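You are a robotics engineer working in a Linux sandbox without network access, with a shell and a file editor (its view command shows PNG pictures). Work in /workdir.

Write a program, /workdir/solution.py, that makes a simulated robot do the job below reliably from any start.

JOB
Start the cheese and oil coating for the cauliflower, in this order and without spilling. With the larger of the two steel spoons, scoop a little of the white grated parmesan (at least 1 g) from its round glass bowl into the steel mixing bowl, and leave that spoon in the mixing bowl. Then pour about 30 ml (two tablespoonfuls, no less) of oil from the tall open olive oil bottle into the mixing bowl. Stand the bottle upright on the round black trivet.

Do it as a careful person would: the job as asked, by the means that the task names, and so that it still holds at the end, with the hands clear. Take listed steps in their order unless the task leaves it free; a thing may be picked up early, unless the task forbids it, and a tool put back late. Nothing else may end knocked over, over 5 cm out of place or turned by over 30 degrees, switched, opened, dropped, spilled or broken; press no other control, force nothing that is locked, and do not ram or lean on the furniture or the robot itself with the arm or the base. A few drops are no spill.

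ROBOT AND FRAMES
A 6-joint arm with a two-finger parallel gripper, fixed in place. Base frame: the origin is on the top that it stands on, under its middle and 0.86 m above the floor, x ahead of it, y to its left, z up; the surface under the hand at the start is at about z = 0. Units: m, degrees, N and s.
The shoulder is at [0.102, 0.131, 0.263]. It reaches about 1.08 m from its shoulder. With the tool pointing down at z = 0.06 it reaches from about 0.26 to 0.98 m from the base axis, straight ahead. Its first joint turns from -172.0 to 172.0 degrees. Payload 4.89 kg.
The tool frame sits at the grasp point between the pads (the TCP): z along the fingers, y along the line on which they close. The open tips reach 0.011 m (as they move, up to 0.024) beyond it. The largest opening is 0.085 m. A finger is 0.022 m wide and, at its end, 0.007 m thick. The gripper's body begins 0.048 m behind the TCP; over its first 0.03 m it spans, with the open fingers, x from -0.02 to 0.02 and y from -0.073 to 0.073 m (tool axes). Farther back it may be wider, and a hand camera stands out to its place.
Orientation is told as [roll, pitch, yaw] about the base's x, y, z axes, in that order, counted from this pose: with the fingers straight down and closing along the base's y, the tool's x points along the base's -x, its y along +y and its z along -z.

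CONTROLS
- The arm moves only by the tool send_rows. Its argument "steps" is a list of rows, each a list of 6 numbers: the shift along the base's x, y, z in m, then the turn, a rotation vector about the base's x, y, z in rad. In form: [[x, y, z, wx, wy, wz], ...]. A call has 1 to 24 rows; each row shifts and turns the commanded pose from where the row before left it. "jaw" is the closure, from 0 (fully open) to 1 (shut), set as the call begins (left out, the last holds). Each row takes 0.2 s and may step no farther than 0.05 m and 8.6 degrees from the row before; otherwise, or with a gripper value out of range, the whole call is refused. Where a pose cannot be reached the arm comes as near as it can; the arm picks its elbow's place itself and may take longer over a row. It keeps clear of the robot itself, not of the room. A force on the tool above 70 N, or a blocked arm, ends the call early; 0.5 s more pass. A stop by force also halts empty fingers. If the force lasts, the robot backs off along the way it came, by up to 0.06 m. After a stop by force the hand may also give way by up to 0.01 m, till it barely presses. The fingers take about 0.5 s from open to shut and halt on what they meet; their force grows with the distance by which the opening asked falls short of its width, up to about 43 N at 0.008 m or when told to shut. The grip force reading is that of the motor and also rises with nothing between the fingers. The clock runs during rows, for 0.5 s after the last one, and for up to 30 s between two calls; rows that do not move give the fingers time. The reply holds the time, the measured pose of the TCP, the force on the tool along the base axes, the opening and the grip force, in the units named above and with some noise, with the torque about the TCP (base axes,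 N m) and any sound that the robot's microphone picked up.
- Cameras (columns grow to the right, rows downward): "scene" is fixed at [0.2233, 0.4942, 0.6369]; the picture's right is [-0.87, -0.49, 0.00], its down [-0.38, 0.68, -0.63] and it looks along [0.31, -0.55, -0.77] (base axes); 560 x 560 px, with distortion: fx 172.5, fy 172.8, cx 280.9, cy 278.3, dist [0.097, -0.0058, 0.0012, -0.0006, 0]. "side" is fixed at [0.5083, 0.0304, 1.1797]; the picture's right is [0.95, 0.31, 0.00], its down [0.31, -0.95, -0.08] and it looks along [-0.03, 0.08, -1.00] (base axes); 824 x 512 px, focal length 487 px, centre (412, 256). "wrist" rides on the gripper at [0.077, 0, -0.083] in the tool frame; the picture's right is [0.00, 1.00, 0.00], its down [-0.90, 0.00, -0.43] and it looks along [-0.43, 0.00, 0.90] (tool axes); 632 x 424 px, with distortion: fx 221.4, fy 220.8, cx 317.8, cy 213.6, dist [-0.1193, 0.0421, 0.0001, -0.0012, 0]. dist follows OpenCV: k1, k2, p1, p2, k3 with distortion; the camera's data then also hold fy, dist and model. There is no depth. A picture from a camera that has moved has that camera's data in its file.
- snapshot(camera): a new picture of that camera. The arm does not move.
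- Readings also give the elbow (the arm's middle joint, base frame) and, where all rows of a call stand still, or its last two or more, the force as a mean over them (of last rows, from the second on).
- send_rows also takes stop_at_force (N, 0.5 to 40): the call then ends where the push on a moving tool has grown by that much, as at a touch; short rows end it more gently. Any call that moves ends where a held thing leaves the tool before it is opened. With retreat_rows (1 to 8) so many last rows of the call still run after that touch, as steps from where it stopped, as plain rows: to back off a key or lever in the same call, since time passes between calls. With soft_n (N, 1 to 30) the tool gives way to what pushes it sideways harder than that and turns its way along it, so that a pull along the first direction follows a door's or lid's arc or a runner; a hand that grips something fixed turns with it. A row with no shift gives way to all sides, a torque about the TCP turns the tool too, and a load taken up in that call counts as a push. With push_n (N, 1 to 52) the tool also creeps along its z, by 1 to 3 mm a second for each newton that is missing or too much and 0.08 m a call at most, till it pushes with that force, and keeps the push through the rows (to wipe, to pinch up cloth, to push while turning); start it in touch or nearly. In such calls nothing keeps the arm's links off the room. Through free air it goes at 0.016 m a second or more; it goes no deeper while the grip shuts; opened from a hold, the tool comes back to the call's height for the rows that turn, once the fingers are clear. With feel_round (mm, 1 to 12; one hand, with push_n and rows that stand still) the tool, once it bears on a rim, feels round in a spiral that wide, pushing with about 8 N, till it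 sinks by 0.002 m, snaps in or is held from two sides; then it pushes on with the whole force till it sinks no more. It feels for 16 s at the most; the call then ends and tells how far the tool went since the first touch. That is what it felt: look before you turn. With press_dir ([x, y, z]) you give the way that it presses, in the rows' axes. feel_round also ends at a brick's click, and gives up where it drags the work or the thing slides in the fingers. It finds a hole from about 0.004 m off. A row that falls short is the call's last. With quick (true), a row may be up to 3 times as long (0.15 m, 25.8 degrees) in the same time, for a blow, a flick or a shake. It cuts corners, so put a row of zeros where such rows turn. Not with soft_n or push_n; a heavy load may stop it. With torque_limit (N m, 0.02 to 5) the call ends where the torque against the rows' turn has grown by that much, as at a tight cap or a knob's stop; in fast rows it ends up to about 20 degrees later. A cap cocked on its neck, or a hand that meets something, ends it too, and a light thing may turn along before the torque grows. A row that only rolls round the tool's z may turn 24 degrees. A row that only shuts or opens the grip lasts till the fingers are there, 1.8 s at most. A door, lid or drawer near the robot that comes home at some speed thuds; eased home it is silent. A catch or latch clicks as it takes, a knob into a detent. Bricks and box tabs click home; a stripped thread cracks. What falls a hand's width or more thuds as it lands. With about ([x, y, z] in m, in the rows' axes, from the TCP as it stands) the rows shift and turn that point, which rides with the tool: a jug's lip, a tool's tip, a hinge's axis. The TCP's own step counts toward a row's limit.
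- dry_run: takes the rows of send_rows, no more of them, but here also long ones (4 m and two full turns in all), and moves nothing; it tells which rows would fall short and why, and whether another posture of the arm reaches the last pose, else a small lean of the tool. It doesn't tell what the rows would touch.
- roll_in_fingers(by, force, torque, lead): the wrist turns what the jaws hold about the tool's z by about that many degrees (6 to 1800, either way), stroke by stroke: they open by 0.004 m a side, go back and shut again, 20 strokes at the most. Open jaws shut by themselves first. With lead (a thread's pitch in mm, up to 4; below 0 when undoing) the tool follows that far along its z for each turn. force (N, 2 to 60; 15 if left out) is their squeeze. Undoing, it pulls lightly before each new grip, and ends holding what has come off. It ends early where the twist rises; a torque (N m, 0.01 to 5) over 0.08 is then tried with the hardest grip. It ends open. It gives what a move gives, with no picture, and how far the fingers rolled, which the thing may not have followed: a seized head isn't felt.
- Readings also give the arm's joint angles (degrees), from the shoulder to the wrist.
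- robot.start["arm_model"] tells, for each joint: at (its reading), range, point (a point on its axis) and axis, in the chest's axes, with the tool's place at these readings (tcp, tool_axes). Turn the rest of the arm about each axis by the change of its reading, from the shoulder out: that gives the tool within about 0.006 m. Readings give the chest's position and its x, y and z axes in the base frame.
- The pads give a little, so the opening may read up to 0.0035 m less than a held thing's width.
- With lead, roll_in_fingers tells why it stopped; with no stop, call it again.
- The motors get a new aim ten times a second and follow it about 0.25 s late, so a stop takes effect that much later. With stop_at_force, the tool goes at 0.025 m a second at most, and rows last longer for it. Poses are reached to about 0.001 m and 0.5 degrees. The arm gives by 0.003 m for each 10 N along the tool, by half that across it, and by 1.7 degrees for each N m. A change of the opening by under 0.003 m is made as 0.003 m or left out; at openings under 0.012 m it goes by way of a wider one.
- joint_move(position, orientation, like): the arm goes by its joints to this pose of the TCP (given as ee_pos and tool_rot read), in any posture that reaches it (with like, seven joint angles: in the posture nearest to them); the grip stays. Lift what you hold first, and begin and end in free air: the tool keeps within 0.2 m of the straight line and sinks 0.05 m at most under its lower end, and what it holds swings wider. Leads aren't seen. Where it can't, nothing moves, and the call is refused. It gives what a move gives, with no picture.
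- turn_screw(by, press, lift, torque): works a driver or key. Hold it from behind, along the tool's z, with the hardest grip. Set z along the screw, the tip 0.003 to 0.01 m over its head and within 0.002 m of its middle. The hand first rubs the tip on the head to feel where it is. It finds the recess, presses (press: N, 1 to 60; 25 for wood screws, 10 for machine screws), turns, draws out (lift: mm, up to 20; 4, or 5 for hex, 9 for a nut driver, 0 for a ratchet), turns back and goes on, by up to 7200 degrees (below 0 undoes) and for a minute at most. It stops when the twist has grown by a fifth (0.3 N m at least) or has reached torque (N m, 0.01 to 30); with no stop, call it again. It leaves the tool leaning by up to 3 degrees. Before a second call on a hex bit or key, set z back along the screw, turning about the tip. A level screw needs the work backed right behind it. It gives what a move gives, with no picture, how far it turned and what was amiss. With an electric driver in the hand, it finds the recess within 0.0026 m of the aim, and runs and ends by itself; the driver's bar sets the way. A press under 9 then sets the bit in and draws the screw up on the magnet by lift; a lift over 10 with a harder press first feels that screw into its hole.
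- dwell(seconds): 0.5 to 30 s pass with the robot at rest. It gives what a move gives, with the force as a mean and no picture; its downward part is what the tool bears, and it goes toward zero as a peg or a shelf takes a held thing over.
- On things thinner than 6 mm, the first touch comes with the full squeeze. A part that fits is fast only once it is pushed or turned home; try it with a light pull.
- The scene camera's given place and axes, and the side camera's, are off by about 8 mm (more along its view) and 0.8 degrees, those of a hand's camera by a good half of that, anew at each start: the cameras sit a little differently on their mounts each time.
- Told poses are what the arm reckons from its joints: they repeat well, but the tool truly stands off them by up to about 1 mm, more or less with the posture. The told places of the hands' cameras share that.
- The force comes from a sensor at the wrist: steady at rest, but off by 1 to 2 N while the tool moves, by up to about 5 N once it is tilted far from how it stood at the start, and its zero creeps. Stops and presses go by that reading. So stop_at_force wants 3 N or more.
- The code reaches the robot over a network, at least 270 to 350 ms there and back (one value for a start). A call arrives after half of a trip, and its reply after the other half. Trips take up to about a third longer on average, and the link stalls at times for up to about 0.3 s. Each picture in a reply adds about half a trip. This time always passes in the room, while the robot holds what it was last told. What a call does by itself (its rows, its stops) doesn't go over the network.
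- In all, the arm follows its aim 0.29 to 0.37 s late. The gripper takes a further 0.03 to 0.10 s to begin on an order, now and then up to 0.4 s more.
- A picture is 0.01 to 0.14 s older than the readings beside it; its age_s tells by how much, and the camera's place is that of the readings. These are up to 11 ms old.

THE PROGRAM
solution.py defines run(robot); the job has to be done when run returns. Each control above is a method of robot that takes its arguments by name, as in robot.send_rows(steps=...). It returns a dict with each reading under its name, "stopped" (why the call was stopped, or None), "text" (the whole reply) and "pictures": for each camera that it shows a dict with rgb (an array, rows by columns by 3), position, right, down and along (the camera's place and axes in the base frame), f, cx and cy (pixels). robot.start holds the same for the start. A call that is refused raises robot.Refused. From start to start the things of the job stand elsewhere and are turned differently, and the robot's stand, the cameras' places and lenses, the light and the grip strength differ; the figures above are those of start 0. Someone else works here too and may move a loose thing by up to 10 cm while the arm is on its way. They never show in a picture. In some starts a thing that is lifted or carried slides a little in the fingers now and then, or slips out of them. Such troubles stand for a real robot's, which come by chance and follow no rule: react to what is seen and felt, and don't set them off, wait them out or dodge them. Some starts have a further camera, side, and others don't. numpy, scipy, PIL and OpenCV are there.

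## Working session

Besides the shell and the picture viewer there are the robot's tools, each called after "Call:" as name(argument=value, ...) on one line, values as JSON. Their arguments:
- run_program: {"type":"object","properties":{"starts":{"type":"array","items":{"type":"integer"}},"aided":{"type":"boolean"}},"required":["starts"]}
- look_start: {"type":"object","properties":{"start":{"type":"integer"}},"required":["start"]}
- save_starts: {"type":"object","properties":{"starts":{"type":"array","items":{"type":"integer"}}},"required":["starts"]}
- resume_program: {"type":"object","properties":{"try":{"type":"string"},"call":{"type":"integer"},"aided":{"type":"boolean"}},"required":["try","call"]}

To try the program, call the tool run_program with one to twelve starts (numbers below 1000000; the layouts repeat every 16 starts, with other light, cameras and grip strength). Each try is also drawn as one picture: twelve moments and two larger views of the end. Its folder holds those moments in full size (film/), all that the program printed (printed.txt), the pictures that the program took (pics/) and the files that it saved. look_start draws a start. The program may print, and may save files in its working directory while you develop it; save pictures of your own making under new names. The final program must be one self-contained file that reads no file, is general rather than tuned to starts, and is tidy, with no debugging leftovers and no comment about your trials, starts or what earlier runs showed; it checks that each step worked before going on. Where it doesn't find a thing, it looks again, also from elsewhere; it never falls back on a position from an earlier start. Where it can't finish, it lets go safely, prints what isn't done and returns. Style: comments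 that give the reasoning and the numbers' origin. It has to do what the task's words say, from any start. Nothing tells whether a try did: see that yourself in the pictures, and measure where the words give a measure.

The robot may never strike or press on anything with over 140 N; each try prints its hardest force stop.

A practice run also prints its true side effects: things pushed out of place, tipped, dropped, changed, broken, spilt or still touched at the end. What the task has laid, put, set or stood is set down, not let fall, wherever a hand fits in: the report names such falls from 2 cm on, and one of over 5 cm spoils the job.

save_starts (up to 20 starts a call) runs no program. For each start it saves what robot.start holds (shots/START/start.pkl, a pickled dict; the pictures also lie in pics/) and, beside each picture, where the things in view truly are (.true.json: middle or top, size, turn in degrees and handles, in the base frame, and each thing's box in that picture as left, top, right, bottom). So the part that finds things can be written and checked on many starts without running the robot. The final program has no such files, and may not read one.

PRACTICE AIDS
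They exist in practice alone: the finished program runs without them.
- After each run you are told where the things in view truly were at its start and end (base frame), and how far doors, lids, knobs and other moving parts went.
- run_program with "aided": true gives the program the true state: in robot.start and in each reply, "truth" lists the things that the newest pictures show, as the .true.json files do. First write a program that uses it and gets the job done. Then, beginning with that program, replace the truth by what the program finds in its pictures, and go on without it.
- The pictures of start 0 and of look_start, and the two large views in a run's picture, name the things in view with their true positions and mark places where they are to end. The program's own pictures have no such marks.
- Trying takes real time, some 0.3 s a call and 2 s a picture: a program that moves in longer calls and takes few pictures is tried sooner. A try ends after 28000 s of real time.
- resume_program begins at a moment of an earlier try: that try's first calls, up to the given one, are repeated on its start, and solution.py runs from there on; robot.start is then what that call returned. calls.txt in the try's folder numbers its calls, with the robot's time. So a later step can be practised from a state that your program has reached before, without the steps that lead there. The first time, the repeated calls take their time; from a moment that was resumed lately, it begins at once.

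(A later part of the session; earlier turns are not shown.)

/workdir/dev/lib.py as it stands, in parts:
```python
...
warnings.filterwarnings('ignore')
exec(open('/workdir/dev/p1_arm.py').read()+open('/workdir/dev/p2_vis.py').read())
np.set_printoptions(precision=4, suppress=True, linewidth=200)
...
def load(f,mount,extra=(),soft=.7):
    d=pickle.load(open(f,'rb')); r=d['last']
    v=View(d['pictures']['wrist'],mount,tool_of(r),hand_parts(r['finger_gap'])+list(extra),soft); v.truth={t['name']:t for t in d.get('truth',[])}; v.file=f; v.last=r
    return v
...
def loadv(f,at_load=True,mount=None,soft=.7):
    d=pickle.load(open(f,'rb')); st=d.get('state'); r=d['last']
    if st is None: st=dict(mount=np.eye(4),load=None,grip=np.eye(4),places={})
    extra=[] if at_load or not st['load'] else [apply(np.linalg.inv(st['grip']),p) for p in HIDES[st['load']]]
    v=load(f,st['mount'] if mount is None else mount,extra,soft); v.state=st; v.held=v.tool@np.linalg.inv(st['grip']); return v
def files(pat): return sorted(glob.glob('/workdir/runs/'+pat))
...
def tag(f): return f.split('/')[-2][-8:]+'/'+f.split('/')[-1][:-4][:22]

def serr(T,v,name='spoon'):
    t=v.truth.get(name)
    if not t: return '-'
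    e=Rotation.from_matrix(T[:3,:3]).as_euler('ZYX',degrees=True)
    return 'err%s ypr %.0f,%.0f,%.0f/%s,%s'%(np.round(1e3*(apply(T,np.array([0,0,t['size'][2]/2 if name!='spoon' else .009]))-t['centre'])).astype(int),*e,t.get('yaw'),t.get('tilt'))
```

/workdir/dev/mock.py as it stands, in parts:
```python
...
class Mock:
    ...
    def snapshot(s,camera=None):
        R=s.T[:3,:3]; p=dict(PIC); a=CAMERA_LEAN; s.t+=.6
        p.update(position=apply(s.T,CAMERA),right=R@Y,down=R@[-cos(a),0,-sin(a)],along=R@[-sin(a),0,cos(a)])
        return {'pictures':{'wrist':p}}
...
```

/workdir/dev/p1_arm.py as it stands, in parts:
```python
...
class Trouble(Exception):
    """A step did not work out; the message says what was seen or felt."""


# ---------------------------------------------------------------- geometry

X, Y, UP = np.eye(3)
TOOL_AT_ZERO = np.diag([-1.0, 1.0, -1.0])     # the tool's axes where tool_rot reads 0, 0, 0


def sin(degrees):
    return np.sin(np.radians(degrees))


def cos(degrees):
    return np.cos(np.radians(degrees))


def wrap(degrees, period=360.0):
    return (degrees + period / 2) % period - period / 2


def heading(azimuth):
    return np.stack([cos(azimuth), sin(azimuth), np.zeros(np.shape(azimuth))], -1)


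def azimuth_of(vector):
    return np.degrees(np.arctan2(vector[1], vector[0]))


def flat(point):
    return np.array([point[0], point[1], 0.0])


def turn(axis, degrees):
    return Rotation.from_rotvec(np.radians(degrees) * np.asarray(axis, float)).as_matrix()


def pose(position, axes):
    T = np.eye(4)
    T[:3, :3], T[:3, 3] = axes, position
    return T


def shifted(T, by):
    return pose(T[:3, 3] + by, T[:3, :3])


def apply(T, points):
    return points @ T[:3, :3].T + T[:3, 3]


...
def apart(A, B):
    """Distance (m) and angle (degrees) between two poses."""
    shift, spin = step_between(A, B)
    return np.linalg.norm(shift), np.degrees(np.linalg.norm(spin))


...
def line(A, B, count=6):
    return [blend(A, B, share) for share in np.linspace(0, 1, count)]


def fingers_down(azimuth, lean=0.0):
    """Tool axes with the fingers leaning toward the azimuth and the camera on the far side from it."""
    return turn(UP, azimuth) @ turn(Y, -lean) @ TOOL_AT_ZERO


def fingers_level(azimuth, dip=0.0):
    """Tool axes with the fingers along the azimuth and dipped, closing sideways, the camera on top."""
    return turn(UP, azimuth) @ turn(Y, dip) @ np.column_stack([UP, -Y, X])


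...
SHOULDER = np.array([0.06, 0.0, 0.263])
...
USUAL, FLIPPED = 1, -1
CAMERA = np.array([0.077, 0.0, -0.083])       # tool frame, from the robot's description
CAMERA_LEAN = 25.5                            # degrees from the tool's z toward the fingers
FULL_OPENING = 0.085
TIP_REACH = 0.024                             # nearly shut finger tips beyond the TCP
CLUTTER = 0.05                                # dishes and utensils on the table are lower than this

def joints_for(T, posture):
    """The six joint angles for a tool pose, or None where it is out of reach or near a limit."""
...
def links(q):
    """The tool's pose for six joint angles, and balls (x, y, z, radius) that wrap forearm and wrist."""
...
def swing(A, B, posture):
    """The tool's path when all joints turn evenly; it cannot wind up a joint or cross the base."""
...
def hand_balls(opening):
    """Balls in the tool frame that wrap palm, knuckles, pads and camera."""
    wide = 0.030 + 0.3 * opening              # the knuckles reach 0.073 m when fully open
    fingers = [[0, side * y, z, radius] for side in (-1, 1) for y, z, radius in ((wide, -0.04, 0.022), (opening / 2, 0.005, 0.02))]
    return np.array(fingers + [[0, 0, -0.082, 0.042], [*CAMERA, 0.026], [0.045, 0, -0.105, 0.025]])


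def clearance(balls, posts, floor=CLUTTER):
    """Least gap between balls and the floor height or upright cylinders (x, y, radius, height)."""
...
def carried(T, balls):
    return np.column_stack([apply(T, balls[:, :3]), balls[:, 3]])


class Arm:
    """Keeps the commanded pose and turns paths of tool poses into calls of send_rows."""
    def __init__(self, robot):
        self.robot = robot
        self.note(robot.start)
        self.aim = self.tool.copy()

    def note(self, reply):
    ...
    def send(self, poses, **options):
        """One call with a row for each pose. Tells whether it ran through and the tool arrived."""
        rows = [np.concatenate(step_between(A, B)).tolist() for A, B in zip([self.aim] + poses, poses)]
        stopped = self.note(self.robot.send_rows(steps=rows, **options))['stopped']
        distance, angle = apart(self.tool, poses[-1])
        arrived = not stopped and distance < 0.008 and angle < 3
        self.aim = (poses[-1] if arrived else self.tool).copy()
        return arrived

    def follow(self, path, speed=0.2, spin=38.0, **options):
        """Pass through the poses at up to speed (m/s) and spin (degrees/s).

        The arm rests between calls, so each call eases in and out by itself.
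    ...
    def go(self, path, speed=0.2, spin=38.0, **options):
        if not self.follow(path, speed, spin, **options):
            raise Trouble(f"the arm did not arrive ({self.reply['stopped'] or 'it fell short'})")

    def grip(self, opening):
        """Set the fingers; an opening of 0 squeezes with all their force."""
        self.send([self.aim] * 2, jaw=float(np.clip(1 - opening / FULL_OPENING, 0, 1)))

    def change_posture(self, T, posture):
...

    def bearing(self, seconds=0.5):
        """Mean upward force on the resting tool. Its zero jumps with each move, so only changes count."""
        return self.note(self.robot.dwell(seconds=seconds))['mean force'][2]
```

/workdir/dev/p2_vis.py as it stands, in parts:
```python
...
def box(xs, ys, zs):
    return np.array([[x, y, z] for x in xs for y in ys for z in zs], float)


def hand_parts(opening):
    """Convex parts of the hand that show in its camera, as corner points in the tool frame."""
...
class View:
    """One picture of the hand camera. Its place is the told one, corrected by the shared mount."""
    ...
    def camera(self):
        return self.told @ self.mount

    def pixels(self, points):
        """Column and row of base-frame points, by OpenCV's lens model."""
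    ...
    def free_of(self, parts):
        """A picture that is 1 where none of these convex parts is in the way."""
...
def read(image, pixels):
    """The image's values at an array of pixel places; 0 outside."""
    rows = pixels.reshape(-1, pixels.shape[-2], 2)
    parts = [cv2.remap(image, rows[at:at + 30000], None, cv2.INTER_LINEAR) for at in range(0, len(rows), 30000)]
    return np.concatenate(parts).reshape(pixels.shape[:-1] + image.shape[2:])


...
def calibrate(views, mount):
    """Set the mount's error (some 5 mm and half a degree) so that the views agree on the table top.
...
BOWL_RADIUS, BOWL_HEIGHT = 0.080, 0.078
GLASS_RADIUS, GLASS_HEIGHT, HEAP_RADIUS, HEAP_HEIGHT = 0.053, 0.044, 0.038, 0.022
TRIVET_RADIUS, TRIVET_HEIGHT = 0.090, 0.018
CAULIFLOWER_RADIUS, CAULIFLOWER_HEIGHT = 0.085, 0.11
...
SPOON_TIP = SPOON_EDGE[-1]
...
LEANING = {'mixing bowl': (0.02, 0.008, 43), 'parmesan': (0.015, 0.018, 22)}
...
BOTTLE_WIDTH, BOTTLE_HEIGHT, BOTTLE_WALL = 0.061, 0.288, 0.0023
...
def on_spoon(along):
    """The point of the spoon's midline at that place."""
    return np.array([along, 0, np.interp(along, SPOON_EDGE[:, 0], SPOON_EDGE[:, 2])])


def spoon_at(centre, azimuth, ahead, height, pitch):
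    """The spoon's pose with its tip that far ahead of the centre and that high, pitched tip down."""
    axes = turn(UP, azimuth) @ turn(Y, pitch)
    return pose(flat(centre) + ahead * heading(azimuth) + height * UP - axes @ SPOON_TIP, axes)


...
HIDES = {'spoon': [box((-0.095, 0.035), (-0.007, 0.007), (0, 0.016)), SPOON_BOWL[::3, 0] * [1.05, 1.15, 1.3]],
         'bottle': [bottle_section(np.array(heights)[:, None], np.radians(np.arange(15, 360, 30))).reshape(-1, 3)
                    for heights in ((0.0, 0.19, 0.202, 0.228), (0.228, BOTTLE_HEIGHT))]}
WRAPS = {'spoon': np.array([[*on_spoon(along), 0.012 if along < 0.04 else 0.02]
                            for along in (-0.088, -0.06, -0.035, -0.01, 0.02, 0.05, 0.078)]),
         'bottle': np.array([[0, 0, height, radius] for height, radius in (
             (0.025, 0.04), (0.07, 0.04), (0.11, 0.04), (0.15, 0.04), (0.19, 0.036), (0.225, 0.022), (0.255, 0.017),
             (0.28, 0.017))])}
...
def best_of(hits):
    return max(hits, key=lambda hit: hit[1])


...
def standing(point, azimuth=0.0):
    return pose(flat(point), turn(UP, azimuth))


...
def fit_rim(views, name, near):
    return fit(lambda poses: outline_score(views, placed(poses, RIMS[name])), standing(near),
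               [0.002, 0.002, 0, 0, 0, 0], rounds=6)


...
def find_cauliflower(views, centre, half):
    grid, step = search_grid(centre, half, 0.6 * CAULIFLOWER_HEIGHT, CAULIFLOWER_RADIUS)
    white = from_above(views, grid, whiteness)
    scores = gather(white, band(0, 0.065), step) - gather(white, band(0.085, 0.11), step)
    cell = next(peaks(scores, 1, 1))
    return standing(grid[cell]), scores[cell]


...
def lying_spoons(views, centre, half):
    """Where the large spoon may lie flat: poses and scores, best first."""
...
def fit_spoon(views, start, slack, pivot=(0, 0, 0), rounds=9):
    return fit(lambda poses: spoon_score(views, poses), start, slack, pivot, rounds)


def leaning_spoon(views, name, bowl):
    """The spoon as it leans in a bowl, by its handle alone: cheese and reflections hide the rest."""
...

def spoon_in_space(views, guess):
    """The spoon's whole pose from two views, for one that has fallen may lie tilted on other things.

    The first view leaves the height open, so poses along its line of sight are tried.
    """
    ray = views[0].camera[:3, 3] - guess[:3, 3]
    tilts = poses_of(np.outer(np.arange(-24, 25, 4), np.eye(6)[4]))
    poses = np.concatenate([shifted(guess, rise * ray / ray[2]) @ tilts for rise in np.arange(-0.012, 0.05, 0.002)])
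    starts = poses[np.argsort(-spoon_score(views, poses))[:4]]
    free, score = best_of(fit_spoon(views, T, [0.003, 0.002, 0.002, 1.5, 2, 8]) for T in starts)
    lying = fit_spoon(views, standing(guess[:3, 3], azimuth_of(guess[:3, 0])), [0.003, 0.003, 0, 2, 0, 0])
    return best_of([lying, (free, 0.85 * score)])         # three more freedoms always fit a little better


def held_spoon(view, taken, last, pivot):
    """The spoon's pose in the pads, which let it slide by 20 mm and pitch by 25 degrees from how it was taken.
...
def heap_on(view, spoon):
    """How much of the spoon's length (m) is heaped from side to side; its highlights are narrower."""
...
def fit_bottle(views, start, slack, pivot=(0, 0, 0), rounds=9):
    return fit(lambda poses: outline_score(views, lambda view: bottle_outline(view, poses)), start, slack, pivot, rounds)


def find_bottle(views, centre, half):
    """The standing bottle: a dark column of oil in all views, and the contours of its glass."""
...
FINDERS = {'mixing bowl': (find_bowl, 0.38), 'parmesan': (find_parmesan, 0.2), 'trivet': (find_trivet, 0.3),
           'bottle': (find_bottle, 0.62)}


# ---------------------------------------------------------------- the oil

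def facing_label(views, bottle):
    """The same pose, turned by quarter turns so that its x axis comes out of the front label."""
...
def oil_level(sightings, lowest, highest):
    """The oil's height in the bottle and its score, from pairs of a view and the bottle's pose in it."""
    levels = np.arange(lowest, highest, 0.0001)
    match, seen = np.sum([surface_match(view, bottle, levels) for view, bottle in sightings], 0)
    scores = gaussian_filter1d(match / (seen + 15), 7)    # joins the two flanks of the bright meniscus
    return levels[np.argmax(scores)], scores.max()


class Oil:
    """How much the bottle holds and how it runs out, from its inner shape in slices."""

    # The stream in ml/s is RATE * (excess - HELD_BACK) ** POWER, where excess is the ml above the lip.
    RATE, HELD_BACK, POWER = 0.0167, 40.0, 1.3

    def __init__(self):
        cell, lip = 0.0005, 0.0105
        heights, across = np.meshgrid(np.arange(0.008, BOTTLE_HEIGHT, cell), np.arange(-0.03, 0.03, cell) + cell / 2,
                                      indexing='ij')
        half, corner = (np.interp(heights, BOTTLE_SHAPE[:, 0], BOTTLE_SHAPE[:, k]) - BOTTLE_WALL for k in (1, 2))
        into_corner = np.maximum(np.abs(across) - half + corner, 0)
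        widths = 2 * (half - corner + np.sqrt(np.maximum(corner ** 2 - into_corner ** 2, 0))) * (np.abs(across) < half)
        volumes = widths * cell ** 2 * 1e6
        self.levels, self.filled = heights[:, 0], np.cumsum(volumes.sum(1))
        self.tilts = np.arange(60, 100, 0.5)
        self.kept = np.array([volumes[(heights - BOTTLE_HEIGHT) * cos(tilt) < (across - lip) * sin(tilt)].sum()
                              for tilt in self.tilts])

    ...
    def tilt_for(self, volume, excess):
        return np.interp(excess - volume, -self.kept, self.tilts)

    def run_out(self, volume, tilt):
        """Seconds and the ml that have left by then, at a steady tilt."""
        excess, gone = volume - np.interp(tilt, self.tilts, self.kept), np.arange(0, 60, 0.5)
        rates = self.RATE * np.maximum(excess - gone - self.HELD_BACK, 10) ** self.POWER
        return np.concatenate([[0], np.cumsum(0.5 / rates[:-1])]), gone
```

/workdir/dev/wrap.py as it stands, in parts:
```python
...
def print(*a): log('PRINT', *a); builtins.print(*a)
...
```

```bash
cd /workdir/dev; python3 - <<'E'
s=open('p1_arm.py').read()
s=s.replace('''    """A step did not work out; the message says what was seen or felt."""
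''','''    """A step did not work out; the message says what was seen or felt."""


class Mishap(Trouble):
    """A thing slipped or is not where it was: worth another look and another attempt."""


class NoRoom(Trouble):
    """A move was not begun, because the arm has no clear way for it."""
''')
s=s.replace('''def turn(axis, degrees):''','''def tilt_of(T):
    return np.degrees(np.arccos(np.clip(T[2, 2], -1, 1)))


def turn(axis, degrees):''')
s=s.replace('''        self.robot = robot
        self.note(robot.start)
''','''        self.robot, self.holding = robot, False
        self.note(robot.start)
''')
s=s.replace('''        self.aim = (poses[-1] if arrived else self.tool).copy()
        return arrived

    def follow''','''        self.aim = (poses[-1] if arrived else self.tool).copy()
        if self.holding and (self.gap < EMPTY or 'left the tool' in (stopped or '')):
            raise Mishap('the held thing slipped out of the fingers')
        return arrived

    def follow''')
s=s.replace('''FULL_OPENING = 0.085
''','''FULL_OPENING = 0.085
EMPTY = 0.003                                 # the spoon's neck, 4 mm wide, is the thinnest that is held
''')
a=s.index('    def bearing(')
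s=s[:a]+'''    def rest(self, seconds):
        self.send([self.aim] * round(seconds / 0.2))
'''
open('p1_arm.py','w').write(s)
E
cat > p3_job.py <<'E'


# ---------------------------------------------------------------- moving and looking among the things

SEARCH = 0.13                                 # a thing may have been moved by 0.1 m since it was last seen
WORKSPACE = np.array([0.62, 0.0, 0.0]), 0.85  # middle and half side of a square over what the arm reaches
SIZES = {'mixing bowl': (BOWL_RADIUS, BOWL_HEIGHT), 'parmesan': (GLASS_RADIUS, GLASS_HEIGHT),
         'trivet': (TRIVET_RADIUS, TRIVET_HEIGHT), 'cauliflower': (CAULIFLOWER_RADIUS, CAULIFLOWER_HEIGHT),
         'bottle': (0.04, BOTTLE_HEIGHT), 'spoon': (SPOON_TIP[0], SPOON_TIP[2])}
ROBOT_FOOT = [(0.02, 0.0, 0.19, 0.11), (0.06, 0.0, 0.1, 0.36)]      # its plate and its column
ROOMY = 0.08                                  # a gap beyond this is worth no detour
# The wall and tall things stand 0.3 m or more behind the things of the job, and 0.65 m or more from
# the base. So the arm stays within a fence: 0.22 m round those things, and 0.6 m round the base.
FENCE_SIDES, FENCE_MARGIN, FENCE_RADIUS = heading(np.arange(0, 360, 15)), 0.22, 0.6
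DOWNWARD = [fingers_down(azimuth, lean) for azimuth in range(0, 360, 20) for lean in (-15, 0, 15)]
ATTEMPTS = 8
inverse = np.linalg.inv


class Worker:
    """The arm with its camera, what it holds, where each thing was last seen, and what is left to do."""

    def __init__(self, robot):
        self.robot, self.arm = robot, Arm(robot)
        self.mount, self.places, self.overview = np.eye(4), {}, []
        self.fence = np.full(len(FENCE_SIDES), np.inf)
        self.load, self.grip = None, np.eye(4)            # the held thing, and the tool's pose in its frame
        self.todo = ['cheese into the bowl', 'spoon left in the bowl', 'oil into the bowl', 'bottle on the trivet']
        self.look()

    def place(self, name):
        return flat(self.places[name][:3, 3])

    def held(self):
        return self.arm.tool @ inverse(self.grip)

    def done(self, step):
        self.todo = [other for other in self.todo if other != step]

    def blocking(self):
        return hand_parts(self.arm.gap) + [apply(inverse(self.grip), part) for part in HIDES.get(self.load, [])]

    def look(self):
        self.picture = self.robot.snapshot(camera='wrist')['pictures']['wrist']
        self.view = View(self.picture, self.mount, self.arm.tool, self.blocking())
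        return self.view

    def view_of_load(self, **options):
        """The last picture again, without the mask over the held thing."""
        return View(self.picture, self.mount, self.view.tool, hand_parts(self.arm.gap), **options)

    def posts(self, without):
        """Upright cylinders round the robot's foot, the spoon and all that stands taller than the clutter."""
        posts = list(ROBOT_FOOT)
        for name in set(self.places) - {self.load, *without}:
            if name == 'spoon':
                posts += [(x, y, radius, z + radius) for x, y, z, radius in carried(self.places[name], WRAPS[name])]
            elif SIZES[name][1] > CLUTTER:
                posts.append((*self.place(name)[:2], *SIZES[name]))
        return posts

    def room(self, path, without=(), floor=CLUTTER):
        """The least gap that arm, hand and load keep along a path; -1 if it is out of reach."""
        balls = [hand_balls(self.arm.gap)] + ([carried(inverse(self.grip), WRAPS[self.load])] if self.load else [])
        angles = [joints_for(T, self.arm.posture) for T in path]
        if any(q is None for q in angles) or np.abs(np.diff(angles, axis=0)).max(initial=0) > 90:
            return -1.0
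        balls = np.vstack([np.vstack([links(q)[1], carried(T, np.vstack(balls))]) for T, q in zip(path, angles)])
        return min(clearance(balls, self.posts(without), floor), np.min(self.fence - balls[:, :3] @ FENCE_SIDES.T - balls[:, 3:]))

    def route(self, goal):
        """The lowest way to the goal that is as roomy as its ends, else the roomiest; None if all are tight.

        Evenly turning joints need not keep a load level, so ways that tip it by 10 degrees more are out.
        """
        start, routes = self.arm.aim, []
        at_start = self.room([start])
        wanted = min(at_start, self.room([goal]), ROOMY) - 0.005
        for height, inward in ((0, 0), (0.2, 0), (0.28, 0), (0.36, 0), (0.44, 0), (0.3, 0.12), (0.44, 0.12)):
            up, over = (shifted(T, max(height - T[2, 3], 0) * UP - inward * flat(T[:3, 3])) for T in (start, goal))
            path = line(start, up)[1:] + swing(up, over, self.arm.posture)[1:] + line(over, goal)[1:]
            tilts = [tilt_of(T @ inverse(self.grip)) for T in path]
            gap = -1 if self.load and max(tilts) > max(tilts[0], tilts[-1]) + 10 else self.room(path)
            if gap > max(wanted, 0):
                return path
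            routes.append((path, gap))
        path, gap = best_of(routes)
        return path if gap > max(min(wanted, 0), -1) else None

    def travel(self, goal):
        path = self.route(goal)
        if path is None:
            raise NoRoom('there is no clear way for the arm')
        self.arm.go(path, speed=0.15 if self.load else 0.22)

    def choose(self, options, path_of, cost=lambda option: 0, **rules):
        """The option whose path has most room, less its cost; 100 degrees of joint travel cost 0.01 m."""
        merits = []
        for option in options:
            path = path_of(option)
            gap = self.room(path, **rules)
            if gap > 0:
                travel = np.abs(joints_for(path[0], self.arm.posture) - self.arm.joints).max()
                merits.append((option, min(gap, 0.035) - 1e-4 * travel - cost(option)))
        if not merits:
            raise NoRoom('no pose of the arm has room for the next move')
        return best_of(merits)[0]

    def survey(self):
        """Sweep the camera over the table from well above the bottle, and find the big things roughly.

        The hand stays within the fence's radius. Its height and lean alternate, for the calibration.
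        """
        self.arm.go([shifted(self.arm.aim, (0.45 - self.arm.aim[2, 3]) * UP)])
        for azimuths in (np.linspace(70, -70, 6), np.linspace(-84, 84, 7)):
            self.overview = [self.look()]
            for count, azimuth in enumerate(azimuths):
                radius, height, lean = (0.5, 0.43, 12) if count % 2 else (0.45, 0.48, 0)
                self.travel(pose(radius * heading(azimuth) + height * UP, fingers_down(azimuth, lean)))
                self.overview.append(self.look())
            calibrate(self.overview, self.mount)
            for name in [name for name in FINDERS if name not in self.places]:
                found, score = FINDERS[name][0](self.overview, *WORKSPACE)
                if score > FINDERS[name][1]:
                    self.places[name] = found
            if len(self.places) == len(FINDERS):
                break
        else:
            raise Trouble('not found: ' + ', '.join(set(FINDERS) - set(self.places)))
        extents = np.array([self.place(name) for name in FINDERS]) @ FENCE_SIDES.T
        self.fence = np.maximum(extents.max(0) + FENCE_MARGIN, FENCE_RADIUS)
        self.mind_cauliflower(self.overview)

    def mind_cauliflower(self, views):
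        """It is the one tall thing that lies near enough to the parmesan for the hand to meet it."""
        found, score = find_cauliflower(views, self.place('parmesan'), 0.3)
        if score > 0.6:
            self.places['cauliflower'] = found

    def look_at(self, centre, radius, attitudes, near, tried=(), heights=(0.2, 0.26, 0.32)):
        """Take a picture from a new pose in which a round patch shows past hand and load.

        Of such poses, sharp views count, and nearness to the pose that the work will start from.
        """
        patch = centre + np.vstack([size * heading(np.arange(0, 360, 24)) for size in (radius / 2, radius, radius + 0.04)])
        ticks = np.linspace(-0.3, 0.3, 11)
        eyes = box(ticks, ticks, heights)
        stands = np.array([pose(centre + eye - axes @ CAMERA, axes) for axes in attitudes for eye in eyes])
        in_tool = np.einsum('nji,nmj->nmi', stands[:, :3, :3], patch - stands[:, None, :3, 3])
        free = self.view.free_of([apply(self.view.tool, part) for part in self.blocking()])
        shown = read(free, self.view.pixels(apply(self.view.tool, in_tool))).mean(1)
        sharpness = np.tile(eyes[:, 2] / (eyes * eyes).sum(1), len(attitudes))      # 5 at best
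        aligned = np.einsum('nij,ij->n', stands[:, :3, :3], near[:3, :3])           # 3 when alike, -1 when opposed
        merit = shown + 0.04 * sharpness + 0.03 * aligned - 0.5 * np.linalg.norm(stands[:, :3, 3] - near[:3, 3], axis=1)
        for T in stands[np.argsort(-merit)[:len(stands) // 3]]:
            eye = apply(T, CAMERA)
            if (all(np.linalg.norm(eye - view.told[:3, 3]) > 0.1 for view in tried)
                    and self.room([T]) > 0.025 and self.route(T)):
                self.travel(T)
                return self.look()
        raise NoRoom('there is no place to look from')

    def locate(self, name, near, attitudes=None):
        """Find a thing again close up, right before it is worked on. One that has moved gets a second look.

        Unless attitudes are given, the hand only turns about the upright, which keeps its load level.
        """
        (finder, least), (radius, height), tried = FINDERS[name], SIZES[name], []
        attitudes = attitudes or [turn(UP, by) @ near[:3, :3] for by in range(-60, 61, 15)]
        for _ in range(5):
            view = self.look_at(self.place(name) + height * UP, radius + 0.03 * len(tried), attitudes, near, tried)
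            found, score = finder([view], self.place(name), SEARCH + 0.04 * len(tried))
            if score < least:
                tried.append(view)
                continue
            moved = np.linalg.norm(flat(found[:3, 3]) - self.place(name))
            self.places[name] = found
            if moved < 0.03:
                return
        raise Trouble(f'the {name} was not found')

    def still_there(self, name):
        """Whether the last picture shows the thing's rim where it was; if so, its place is refined."""
        found, score = fit_rim([self.view], name, self.place(name))
        if score > RIM_SHOWS:
            self.places[name] = found
        return score > RIM_SHOWS

    def take(self, name, grip, least, most):
        """Shut the fingers and check by their opening that the thing is between them."""
        self.arm.grip(0)
        if not least < self.arm.gap < most:
            raise Mishap(f'the fingers shut to {1000 * self.arm.gap:.0f} mm, which is not the {name}')
        self.load, self.grip, self.arm.holding = name, grip, True

    def let_go(self, opening):
        self.places[self.load], self.load, self.arm.holding = self.held(), None, False
        self.arm.grip(opening)

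    def still_holds(self):
        """After a mishap: give the fingers time to shut again, then tell by their opening."""
        self.arm.holding = False
        self.arm.rest(1.0)
        if self.load and self.arm.gap < EMPTY:
            self.places[self.load], self.load = standing(self.held()[:3, 3], azimuth_of(self.held()[:3, 0])), None
        self.arm.holding = bool(self.load)
        return self.arm.holding


# ---------------------------------------------------------------- the cheese

# The spoon balances about 0.01 m ahead of its middle. The pads take the handle just behind the
# middle, where it is 8 mm wide and arches 10 mm over the table, their tips 1.5 mm over the table.
SPOON_HOLD, SPOON_OPENING = -0.012, 0.032
SPOON_GRIP = pose(SPOON_HOLD * X + 0.0023 * UP - TIP_REACH * fingers_down(180, -4)[:, 2], fingers_down(180, -4))
# The tip's paths: m ahead of the bowl's middle, m over the table, and the spoon's pitch in degrees.
# Scooping enters steeply to clear the rim, sweeps just over the glass floor and levels up the far wall.
DIVE = [(0.02, 0.1, 0), (0.0, 0.08, 30), (-0.015, 0.06, 55), (-0.015, 0.035, 55)]
SCOOP = [DIVE[-1], (-0.008, 0.011, 52), (0.006, 0.008, 42), (0.02, 0.01, 32), (0.031, 0.021, 24), (0.036, 0.036, 17),
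         (0.036, 0.052, 8), (0.03, 0.066, 0), DIVE[0]]
# Grated cheese clings to a steep spoon, so it is tipped to 80 degrees with the tip under the rim.
# Drawing the tip back keeps the camera, which then hangs low, off the far rim.
DUMP = [(0.025, 0.125, 0), (0.02, 0.1, 0), (0.015, 0.07, 25), (-0.012, 0.06, 60), (-0.033, 0.064, 80)]
# It is let go with its tip on the floor and its handle as near the rim as the fingers allow.
LEAVE = [DUMP[-1], (0.0, 0.03, 55), (0.008, 0.009, 50)]
SPOONFUL = 0.014


def spoon_path(worker, bowl, azimuth, keys):
    keys = np.array(keys)
    marks = np.linspace(0, len(keys) - 1, 3 * len(keys) - 2)
    rows = np.column_stack([np.interp(marks, np.arange(len(keys)), column) for column in keys.T])
    return [spoon_at(worker.place(bowl), azimuth, *row) @ worker.grip for row in rows]


def over_spoon(spoon):
    """The tool's pose 0.1 m over its grip on a spoon that lies level at that pose's place."""
    return shifted(standing(spoon[:3, 3], azimuth_of(spoon[:3, 0])) @ SPOON_GRIP, 0.1 * UP)


def search_spoon(worker, around):
    """Find the large spoon round a place or further out. Returns the bowl that it leans in, or None.

    It is too thin to be told from other utensils in the survey's far views.
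    """
    for spot in [around, around, *(around + 0.25 * heading(np.arange(0, 360, 60)))]:
        worker.places.pop('spoon', None)
        try:
            view = worker.look_at(spot, 0.18, DOWNWARD, pose(spot + 0.25 * UP, worker.arm.aim[:3, :3]), heights=(0.32, 0.38))
            guesses = [(None, *hit) for hit in lying_spoons([view], spot, 0.25)[:2] if hit[1] > 0.4]
            for bowl in LEANING:
                if np.linalg.norm(worker.place(bowl) - spot) < 0.2:
                    guess, score = leaning_spoon([view], bowl, worker.place(bowl))
                    guesses += [(bowl, guess, 2 * score)] * (score > 0.25)
            for bowl, guess, _ in sorted(guesses, key=lambda hit: -hit[2]):
                views = []
                for side in (1, -1):          # from both sides of the handle, which gives its height
                    near = shifted(over_spoon(guess), side * 0.08 * flat(guess[:3, 1]))
                    views.append(worker.look_at(guess[:3, 3], SPOON_TIP[0], DOWNWARD, near, views))
                spoon, score = leaning_spoon(views, bowl, worker.place(bowl)) if bowl else spoon_in_space(views, guess, view)
                if score > (LEANS if bowl else LIES):
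                    worker.places['spoon'] = spoon
                    return bowl
        except NoRoom:
            continue
    raise Trouble('the large spoon was not found')


def gauge_spoon(worker):
    """Measure how the spoon sits in the pads, and return the length of the heap on it."""
    worker.look()
    view = worker.view_of_load(softness=1.2)  # so near, its edge is broad and mottled
    spoon, score = held_spoon(view, view.tool @ inverse(SPOON_GRIP), worker.held(), on_spoon(SPOON_HOLD))
    if score < HELD:
        raise Mishap('the spoon is not seen in the fingers')
    worker.grip = inverse(spoon) @ view.tool
    return heap_on(view, spoon)


def pick_spoon(worker):
    arm = worker.arm

    def descent(twist):
        """The last joint has a gap in its range; the closing fingers undo a small twist or a roll."""
        spoon = worker.places['spoon']
        azimuth, pitch, _ = Rotation.from_matrix(spoon[:3, :3]).as_euler('ZYX', degrees=True)
        axes = turn(UP, azimuth + twist) @ turn(Y, pitch)
        grasp = pose(apply(spoon, on_spoon(SPOON_HOLD)) - axes @ on_spoon(SPOON_HOLD), axes) @ SPOON_GRIP
        return line(shifted(grasp, 0.085 * UP), grasp)

    twist = worker.choose((0, 6, -6, 12, -12, 18, -18), descent, lambda twist: abs(twist) / 100,
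                          without=['spoon', 'mixing bowl'], floor=-1)
    worker.travel(descent(twist)[0])
    spoon, score = fit_spoon([worker.look()], worker.places['spoon'], [0.001, 0.001, 0, 0.7, 0, 0])
    if score < LIES and tilt_of(spoon) < 10:  # in a bowl, too little of it shows for this check
        raise Mishap('the spoon is no longer where it lay')
    path = descent(twist)
    arm.go(path[:-1], speed=0.1, stop_at_force=8 if tilt_of(spoon) else None)
    arm.follow(path[-1:], speed=0.025, stop_at_force=8)
    worker.take('spoon', SPOON_GRIP, EMPTY, 0.014)
    arm.go([shifted(arm.aim, 0.1 * UP)], speed=0.08)
    gauge_spoon(worker)


def bring_over(worker, bowl, keys, cost):
    """Carry the spoon to the start of a path in a bowl. Returns the path's azimuth and the heap's length."""
    def plan():
        return worker.choose(range(0, 360, 10), lambda azimuth: spoon_path(worker, bowl, azimuth, keys), cost,
                             without=[bowl], floor=-1)

    for _ in range(3):
        worker.locate(bowl, spoon_path(worker, bowl, plan(), keys)[0])
        if bowl == 'parmesan':
            worker.mind_cauliflower([worker.view])
        azimuth = plan()
        worker.travel(spoon_path(worker, bowl, azimuth, keys)[0])
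        heap = gauge_spoon(worker)
        if worker.still_there(bowl):
            return azimuth, heap
    raise Trouble(f'the {bowl} does not show under the spoon')


def scoop(worker):
    """Scoop till there is a spoonful; each new stroke goes 1.5 mm deeper, and beside the old furrows."""
    furrows = []
    for deeper in (0, 0.0015, 0.003, 0.0045):
        azimuth, _ = bring_over(worker, 'parmesan', DIVE + SCOOP,
                                lambda azimuth: 0.02 * sum(abs(wrap(azimuth - old, 180)) < 45 for old in furrows))
        furrows.append(azimuth)
        worker.arm.go(spoon_path(worker, 'parmesan', azimuth, DIVE), speed=0.1)
        worker.arm.go([shifted(T, -deeper * UP) for T in spoon_path(worker, 'parmesan', azimuth, SCOOP)], speed=0.04, spin=13)
        if gauge_spoon(worker) >= SPOONFUL:
            return
    raise Trouble('too little cheese stays on the spoon')


def leave_in_bowl(worker):
    """Tip the cheese off the spoon, if that is still to do, and stand the spoon in the mixing bowl."""
    def in_the_way(azimuth):
        """The handle will stand out 0.125 m, as high as the wrist that needs 0.47 m behind the bottle."""
        return max(0.47 - np.linalg.norm(worker.place('mixing bowl') - 0.125 * heading(azimuth) - worker.place('bottle')), 0)

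    arm = worker.arm
    azimuth, heap = bring_over(worker, 'mixing bowl', DUMP + LEAVE, in_the_way)
    if 'cheese into the bowl' in worker.todo and heap < 0.7 * SPOONFUL:
        raise Mishap('the cheese is no longer on the spoon')
    path = spoon_path(worker, 'mixing bowl', azimuth, DUMP)
    arm.go(path[:7], speed=0.08, spin=25)
    worker.done('cheese into the bowl')       # it is under the rim now, and stays there with the spoon
    arm.go(path[7:], speed=0.08, spin=25)
    for _ in range(3):
        if gauge_spoon(worker) < 0.3 * SPOONFUL:
            break
        arm.send([shifted(path[-1], by * UP) for by in (0.02, 0, 0.02, 0, 0.02, 0)])
    arm.go(spoon_path(worker, 'mixing bowl', azimuth, LEAVE), speed=0.04, spin=20)
    worker.let_go(SPOON_OPENING)
    arm.go([shifted(arm.aim, 0.02 * UP - 0.06 * arm.aim[:3, 2])], speed=0.08)
    worker.locate('mixing bowl', arm.aim, DOWNWARD)
    spoon, score = leaning_spoon([worker.view], 'mixing bowl', worker.place('mixing bowl'))
    if score < LEANS:
        raise Mishap('the spoon is not seen in the mixing bowl')
    worker.places['spoon'] = spoon


def add_cheese(worker):
    # Utensils are laid out where the work is, so the search begins amid bowl, trivet and bottle.
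    arm, around = worker.arm, np.mean([worker.place(name) for name in ('mixing bowl', 'trivet', 'bottle')], 0)
    for _ in range(ATTEMPTS):
        try:
            if not worker.load:
                arm.grip(SPOON_OPENING)
                if search_spoon(worker, around) == 'mixing bowl' and 'cheese into the bowl' not in worker.todo:
                    break
                pick_spoon(worker)
            if 'cheese into the bowl' in worker.todo:
                scoop(worker)
            leave_in_bowl(worker)
            break
        except Mishap as mishap:
            print('Trying again:', mishap)
            if not worker.still_holds():
                arm.grip(SPOON_OPENING)
            around = worker.place('spoon')
            arm.go([shifted(arm.aim, max(0.16 - arm.aim[2, 3], 0.02) * UP)], speed=0.08)
    else:
        raise Trouble('the spoon keeps getting away')
    worker.done('spoon left in the bowl')


# ---------------------------------------------------------------- the oil

# The pads take the bottle at its middle of mass, so that it does not twist in them. With the
# fingers dipped, the wrist clears the mixing bowl and the camera sees the oil over the label.
GRIP_HEIGHT = 0.12
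FOOT_HEIGHT = 0.135                           # while pouring: the lower knuckle then clears the clutter
WANTED, LEAST = 34.5, 32.0                    # ml: 30, and a margin for the measure's error


def find_oil(worker):
    """Views from the left, the right and the middle give the bottle's pose, its labels and the oil's level."""
    for attempt in range(3):
        views, radial = [], azimuth_of(worker.place('bottle') - SHOULDER)
        for aside in (40, -40, 0):
            def stand(share, distance):
                axes = fingers_level(radial + share * aside, 50 - CAMERA_LEAN)
                sight = cos(50) * heading(radial + share * aside) - sin(50) * UP
                return pose(worker.place('bottle') + 0.1 * UP - (distance + 0.05 * attempt) * sight - axes @ CAMERA, axes)

            stands = (stand(share, distance) for share in (1, 0.75, 0.5, 0.25) for distance in (0.43, 0.5))
            T = next((T for T in stands if worker.room([T]) > 0.025 and worker.route(T)), None)
            if T is not None:
                worker.travel(T)
                views.append(worker.look())
        bottle, score = find_bottle(views, worker.place('bottle'), SEARCH + 0.06 * attempt) if views else (None, 0)
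        if score > FINDERS['bottle'][1]:
            on_trivet = np.linalg.norm(bottle[:3, 3] - worker.place('trivet')) < TRIVET_RADIUS
            bottle = worker.places['bottle'] = facing_label(views, shifted(bottle, on_trivet * TRIVET_HEIGHT * UP))
            return oil_level([(view, bottle) for view in views], 0.09, 0.195)[0]
    raise Trouble('no upright bottle was found')


def measure_bottle(worker):
    """Measure how the bottle sits in the pads: it can slide down between them, and pitch."""
    worker.look()
    view, fits = worker.view_of_load(), []
    for slide in np.arange(0, 0.15, 0.008):
        fits.append(fit_bottle([view], worker.held() @ pose(-slide * UP, np.eye(3)), [0.002, 0.001, 0.003, 0, 1, 0],
                               worker.grip[:3, 3] + slide * UP))
        if fits[-1][1] > 0.36:
            break
    bottle, score = best_of(fits)
    worker.grip = inverse(bottle) @ view.tool
    return view, bottle, score


def gauge_bottle(worker):
    view, bottle, score = measure_bottle(worker)
    if score < STANDS or abs(worker.grip[2, 3] - GRIP_HEIGHT) > 0.012:
        raise Mishap('the bottle has slid in the fingers')
    return view, bottle


def take_bottle(worker):
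    arm = worker.arm

    def grip_for(option):
        face, _, short, dip = option
        return pose(GRIP_HEIGHT * UP - short * heading(face), fingers_level(face, dip))

    def approach(option):
        grasp = worker.places['bottle'] @ pose(np.zeros(3), turn(UP, option[1])) @ grip_for(option)
        back = -flat(grasp[:3, 2])
        return [shifted(grasp, 0.11 * UP + 0.15 * back), *line(shifted(grasp, 0.03 * UP + 0.085 * back), grasp),
                shifted(grasp, 0.02 * UP), shifted(grasp, 0.11 * UP + 0.03 * back)]

    # At the edge of its reach the hand stops short of the bottle's axis, comes in askew (the closing
    # pads then turn the bottle square) or gives up its dip. A face without a label shows the oil best.
    options = [(face, askew, short, dip) for face in (0, 90, 180, 270) for askew in range(-28, 29, 7)
               for short, dip in ((0, 10), (0.012, 10), (0.012, 0))]
    option = worker.choose(options, approach, without=['bottle'],
                           cost=lambda o: 0.006 * (o[0] == 180) + 0.003 * (o[0] == 0) + abs(o[1]) / 700 + o[2] - o[3] / 500)
    for stage in (0, 1):                      # it may be moved meanwhile, so the hand looks twice as it nears
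        worker.travel(approach(option)[stage])
        bottle, score = fit_bottle([worker.look()], worker.places['bottle'], [0.002, 0.002, 0, 1, 0, 0])
        if score < STANDS:
            raise Mishap('the bottle is no longer where it stood')
        worker.places['bottle'] = bottle
    _, *path, raised, lifted = approach(option)
    arm.go(path, speed=0.06)
    worker.take('bottle', grip_for(option), 0.055, 0.066)
    arm.go([raised], speed=0.03)
    gauge_bottle(worker)
    arm.go([lifted], speed=0.08)
    gauge_bottle(worker)


def holding_bottle(worker, foot, azimuth, roll=0.0):
    """The tool's pose with the bottle's foot there, the fingers along the azimuth, rolled about them."""
    axes = turn(UP, azimuth) @ turn(X, roll) @ turn(UP, -azimuth_of(worker.grip[:3, 2]))
    return pose(foot, axes) @ worker.grip


def tilting(worker, way, tilts):
    """Tool poses that roll the bottle about its foot's height, the mouth staying over the bowl.

    The stream carries on a little, so the mouth stays 10 mm short of the middle.
    """
    azimuth, side = way
    return [holding_bottle(worker, worker.place('mixing bowl') + FOOT_HEIGHT * UP
                           + (BOTTLE_HEIGHT + 0.01) * sin(tilt) * heading(azimuth + 90 * side), azimuth, side * tilt)
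            for tilt in tilts]


def come_to_pour(worker):
    """Carry the bottle over the mixing bowl. Returns the way to tilt it: the fingers' azimuth and the side."""
    def plan():
        radial = azimuth_of(worker.place('mixing bowl') - SHOULDER)
        return worker.choose([(radial + by, side) for by in range(-60, 61, 10) for side in (-1, 1)],
                             lambda way: tilting(worker, way, range(0, 91, 10)),
                             lambda way: 1.5e-4 * abs(way[0] - radial), floor=0)

    before = worker.place('mixing bowl')
    worker.locate('mixing bowl', tilting(worker, plan(), [0])[0])
    if np.linalg.norm(worker.place('mixing bowl') - before) > 0.015:      # then the spoon has moved with it
        worker.places['spoon'] = leaning_spoon([worker.view], 'mixing bowl', worker.place('mixing bowl'))[0]
    way = plan()
    worker.travel(tilting(worker, way, [0])[0])
    return way


def pour_portion(worker, way, oil, portion):
    """Tilt, wait for the portion to run out, and come upright again. Tells whether the bowl was there."""
    arm, volume = worker.arm, oil.volumes[-1]
    tilt = oil.tilt_for(volume, oil.excess_for(portion))
    try:
        arm.go(tilting(worker, way, np.linspace(0, tilt - 7, 10)), speed=0.15, spin=25)
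        gauge_bottle(worker)
        if not worker.still_there('mixing bowl'):
            return False
        arm.send(tilting(worker, way, tilt - np.array([5, 3, 1.5, 0.5, 0, 0])))
        end = arm.reply['time'] + oil.seconds_for(portion, tilt_of(worker.held()))
        while end - arm.reply['time'] > 3.0:
            arm.rest(1.0)
        still = max(0, round((end - arm.reply['time']) / 0.2))
        arm.send([arm.aim] * still + tilting(worker, way, tilt - np.array([2, 6, 11, 15])))
        return True
    finally:                                  # whatever happened, the flow has to stop
        arm.holding = False
        arm.go(tilting(worker, way, np.linspace(tilt_of(worker.held()), 0, 10)), speed=0.15, spin=25)
        arm.holding = True


def pour(worker, oil, level):
    """Pour in portions, and measure after each by how much the level in the upright bottle has sunk."""
    def gauge(lowest, highest):
        worker.arm.rest(1.4)                  # the oil settles
        oil.volumes.append(oil.volume(oil_level([gauge_bottle(worker)], lowest, highest)[0]))

    way = come_to_pour(worker)
    gauge(level - 0.004, level + 0.004)
    for _ in range(ATTEMPTS):
        if oil.poured() >= LEAST:
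            return worker.done('oil into the bowl')
        portion = min(WANTED - oil.poured(), 20)
        if pour_portion(worker, way, oil, portion):
            gauge(oil.level(oil.volumes[-1] - 2.5 * portion - 5), oil.level(oil.volumes[-1] + 3))
        else:
            way = come_to_pour(worker)
    raise Trouble(f'only {oil.poured():.0f} ml of oil ran out')


def set_down(worker, down):
    """Lower the held thing to that tool pose till it bears, then open. Tells whether anything bore it."""
    arm = worker.arm
    if apart(arm.aim, down)[0] > 0.06:
        worker.travel(shifted(down, 0.08 * UP))
    arm.go([shifted(down, 0.012 * UP)], speed=0.08)
    if arm.follow([shifted(down, -0.008 * UP)], speed=0.012, stop_at_force=5):
        return False
    worker.let_go(FULL_OPENING)
    return True


def back_off(worker):
    """Draw the open fingers away from the bottle."""
    arm = worker.arm
    arm.grip(FULL_OPENING)
    arm.go([shifted(arm.aim, 0.03 * UP - 0.085 * flat(arm.aim[:3, 2]))], speed=0.06)


def set_on_trivet(worker):
    def descent(azimuth):
        down = holding_bottle(worker, worker.place('trivet') + TRIVET_HEIGHT * UP, azimuth)
        return line(shifted(down, 0.08 * UP), down) + [shifted(down, 0.03 * UP - 0.085 * heading(azimuth))]

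    def plan():
        radial = azimuth_of(worker.place('trivet') - SHOULDER)
        return descent(worker.choose(radial + np.arange(-50, 51, 10), descent, lambda azimuth: 1e-4 * abs(azimuth - radial),
                                     floor=-1))

    for _ in range(3):
        worker.locate('trivet', plan()[0])
        gauge_bottle(worker)
        if set_down(worker, plan()[-2]):
            break
        worker.arm.go([shifted(worker.arm.aim, 0.09 * UP)], speed=0.08)
    else:
        raise Trouble('the bottle does not meet the trivet')
    back_off(worker)
    stands = fit_bottle([worker.look()], worker.places['bottle'], [0.002, 0.002, 0.002, 1, 0, 0])[1] > STANDS
    aim = worker.arm.aim
    worker.locate('trivet', aim, [fingers_level(azimuth_of(aim[:3, 2]), dip) for dip in (10, 25, 40)])
    if not stands or np.linalg.norm(worker.place('bottle') - worker.place('trivet')) > TRIVET_RADIUS - 0.045:
        raise Mishap('the bottle does not stand wholly on the trivet')


def add_oil(worker):
    arm, oil = worker.arm, Oil()
    arm.grip(FULL_OPENING)
    radial = azimuth_of(worker.place('bottle') - SHOULDER)
    worker.travel(pose(0.55 * heading(radial) + 0.45 * UP, fingers_down(radial)))
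    arm.change_posture(pose(0.62 * heading(radial) + 0.47 * UP, fingers_level(radial, 20)), FLIPPED)
    for _ in range(ATTEMPTS):
        try:
            if worker.load:                   # it has slid: stand it where it stood, to take it anew
                measure_bottle(worker)
                set_down(worker, worker.places['bottle'] @ worker.grip)
                back_off(worker)
            level = find_oil(worker)
            take_bottle(worker)
            if 'oil into the bowl' in worker.todo:
                pour(worker, oil, level)
            set_on_trivet(worker)
            return worker.done('bottle on the trivet')
        except Mishap as mishap:
            print('Trying again:', mishap)
            if not worker.still_holds():
                back_off(worker)
    raise Trouble('the bottle keeps getting away')


def give_up(worker):
    """Put what is held back where it was taken from, and lift the hand clear."""
    arm = worker.arm
    if worker.still_holds():
        if not set_down(worker, worker.places[worker.load] @ worker.grip):
            arm.follow([shifted(arm.aim, -0.03 * UP)], speed=0.012, stop_at_force=5)
            worker.let_go(FULL_OPENING)
        arm.go([shifted(arm.aim, 0.02 * UP - 0.085 * arm.aim[:3, 2])], speed=0.06)


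def run(robot):
    worker = Worker(robot)
    try:
        worker.survey()
        add_cheese(worker)
        add_oil(worker)
    except (Trouble, robot.Refused) as trouble:
        print(f"Stopped: {trouble}. Not done: {', '.join(worker.todo)}.")
        try:
            give_up(worker)
        except (Trouble, robot.Refused) as trouble:
            print(f'The hand could not be cleared: {trouble}.')
E
python3 - <<'E'
s=open('/workdir/dev/p2_vis.py').read()
s=s.replace('''def spoon_in_space(views, guess):
    """The spoon's whole pose from two views, for one that has fallen may lie tilted on other things.

    The first view leaves the height open, so poses along its line of sight are tried.
    """
    ray = views[0].camera[:3, 3] - guess[:3, 3]
''','''def spoon_in_space(views, guess, first_view):
    """The spoon's whole pose from two views, for one that has fallen may lie tilted on other things.

    The view that gave the guess left the height open, so poses along its line of sight are tried.
    """
    ray = first_view.camera[:3, 3] - guess[:3, 3]
''')
s=s.replace('''           'bottle': (find_bottle, 0.62)}
''','''           'bottle': (find_bottle, 0.62)}
# Likewise for a spoon that lies, leans or is held, for a near bottle, and for a rim under the hand.
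LIES, LEANS, HELD, STANDS, RIM_SHOWS = 0.27, 0.34, 0.22, 0.27, 0.25
''')
s=s.replace('''        self.tilts = np.arange(60, 100, 0.5)
''','''        self.volumes = []                     # what it held at each gauging
        self.tilts = np.arange(60, 100, 0.5)
''')
a=s.index('    def run_out(')
s=s[:a]+'''    def poured(self):
        return self.volumes[0] - self.volumes[-1]

    def excess_for(self, portion):
        return 60 + 1.5 * portion

    def seconds_for(self, portion, tilt):
        """How long the portion takes at a steady tilt, less the second that tilting in and out adds."""
        excess = self.volumes[-1] - np.interp(tilt, self.tilts, self.kept) - np.linspace(0, portion, 20)
        return portion * np.mean(1 / (self.RATE * np.maximum(excess - self.HELD_BACK, 10) ** self.POWER)) - 1.2
'''
s=s.replace("RATE, HELD_BACK, POWER = 0.0167, 40.0, 1.3","RATE, HELD_BACK, POWER = 0.02, 20.0, 1.3")
open('/workdir/dev/p2_vis.py','w').write(s)
E
cat > t20.py <<'E'
from lib import *
for pat,n,tn in (('014_start1*/v03[56]_gauge_spoon-scoop.pkl','parmesan','parmesan bowl'),('014_start1*/v04[12]_leave_in*.pkl','mixing bowl','small mixing bowl'),('014_start1*/v078*.pkl','mixing bowl','small mixing bowl')):
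  for f in files(pat):
    v=loadv(f,at_load=False); c=v.state['places'][n][:3,3]; T,sc=fit_rim([v],n,c)
    print(tag(f),'%.2f'%sc,serr(T,v,tn),[round(float(fit_rim([v],n,c+d*heading(a))[1]),2) for d in (.02,.05) for a in (0,90,180,270)])
E
python3 t20.py
```

```text
start116/v035_gauge_spoon-scoop 0.39 err[0 0 0] ypr 0,0,0/0.0,0 [0.22, 0.13, 0.18, 0.19, 0.03, 0.02, 0.08, 0.02]
start131/v036_gauge_spoon-scoop 0.41 err[1 0 0] ypr 0,0,0/0.0,0 [0.2, 0.11, 0.18, 0.14, 0.05, 0.0, 0.05, 0.01]
start116/v041_leave_in_bowl-add 0.62 err[1 0 0] ypr 0,0,0/150.0,0 [0.11, 0.21, 0.09, 0.1, 0.03, 0.05, 0.04, 0.04]
start131/v042_leave_in_bowl-add 0.56 err[ 0 -1  0] ypr 0,0,0/-74.0,0 [0.08, 0.12, 0.05, 0.22, 0.04, 0.03, 0.05, 0.06]
start131/v078_pour-add_oil 0.18 err[-4  0  0] ypr 0,0,0/-74.0,0 [0.04, 0.02, 0.07, 0.16, 0.02, 0.05, 0.0, 0.0]
```

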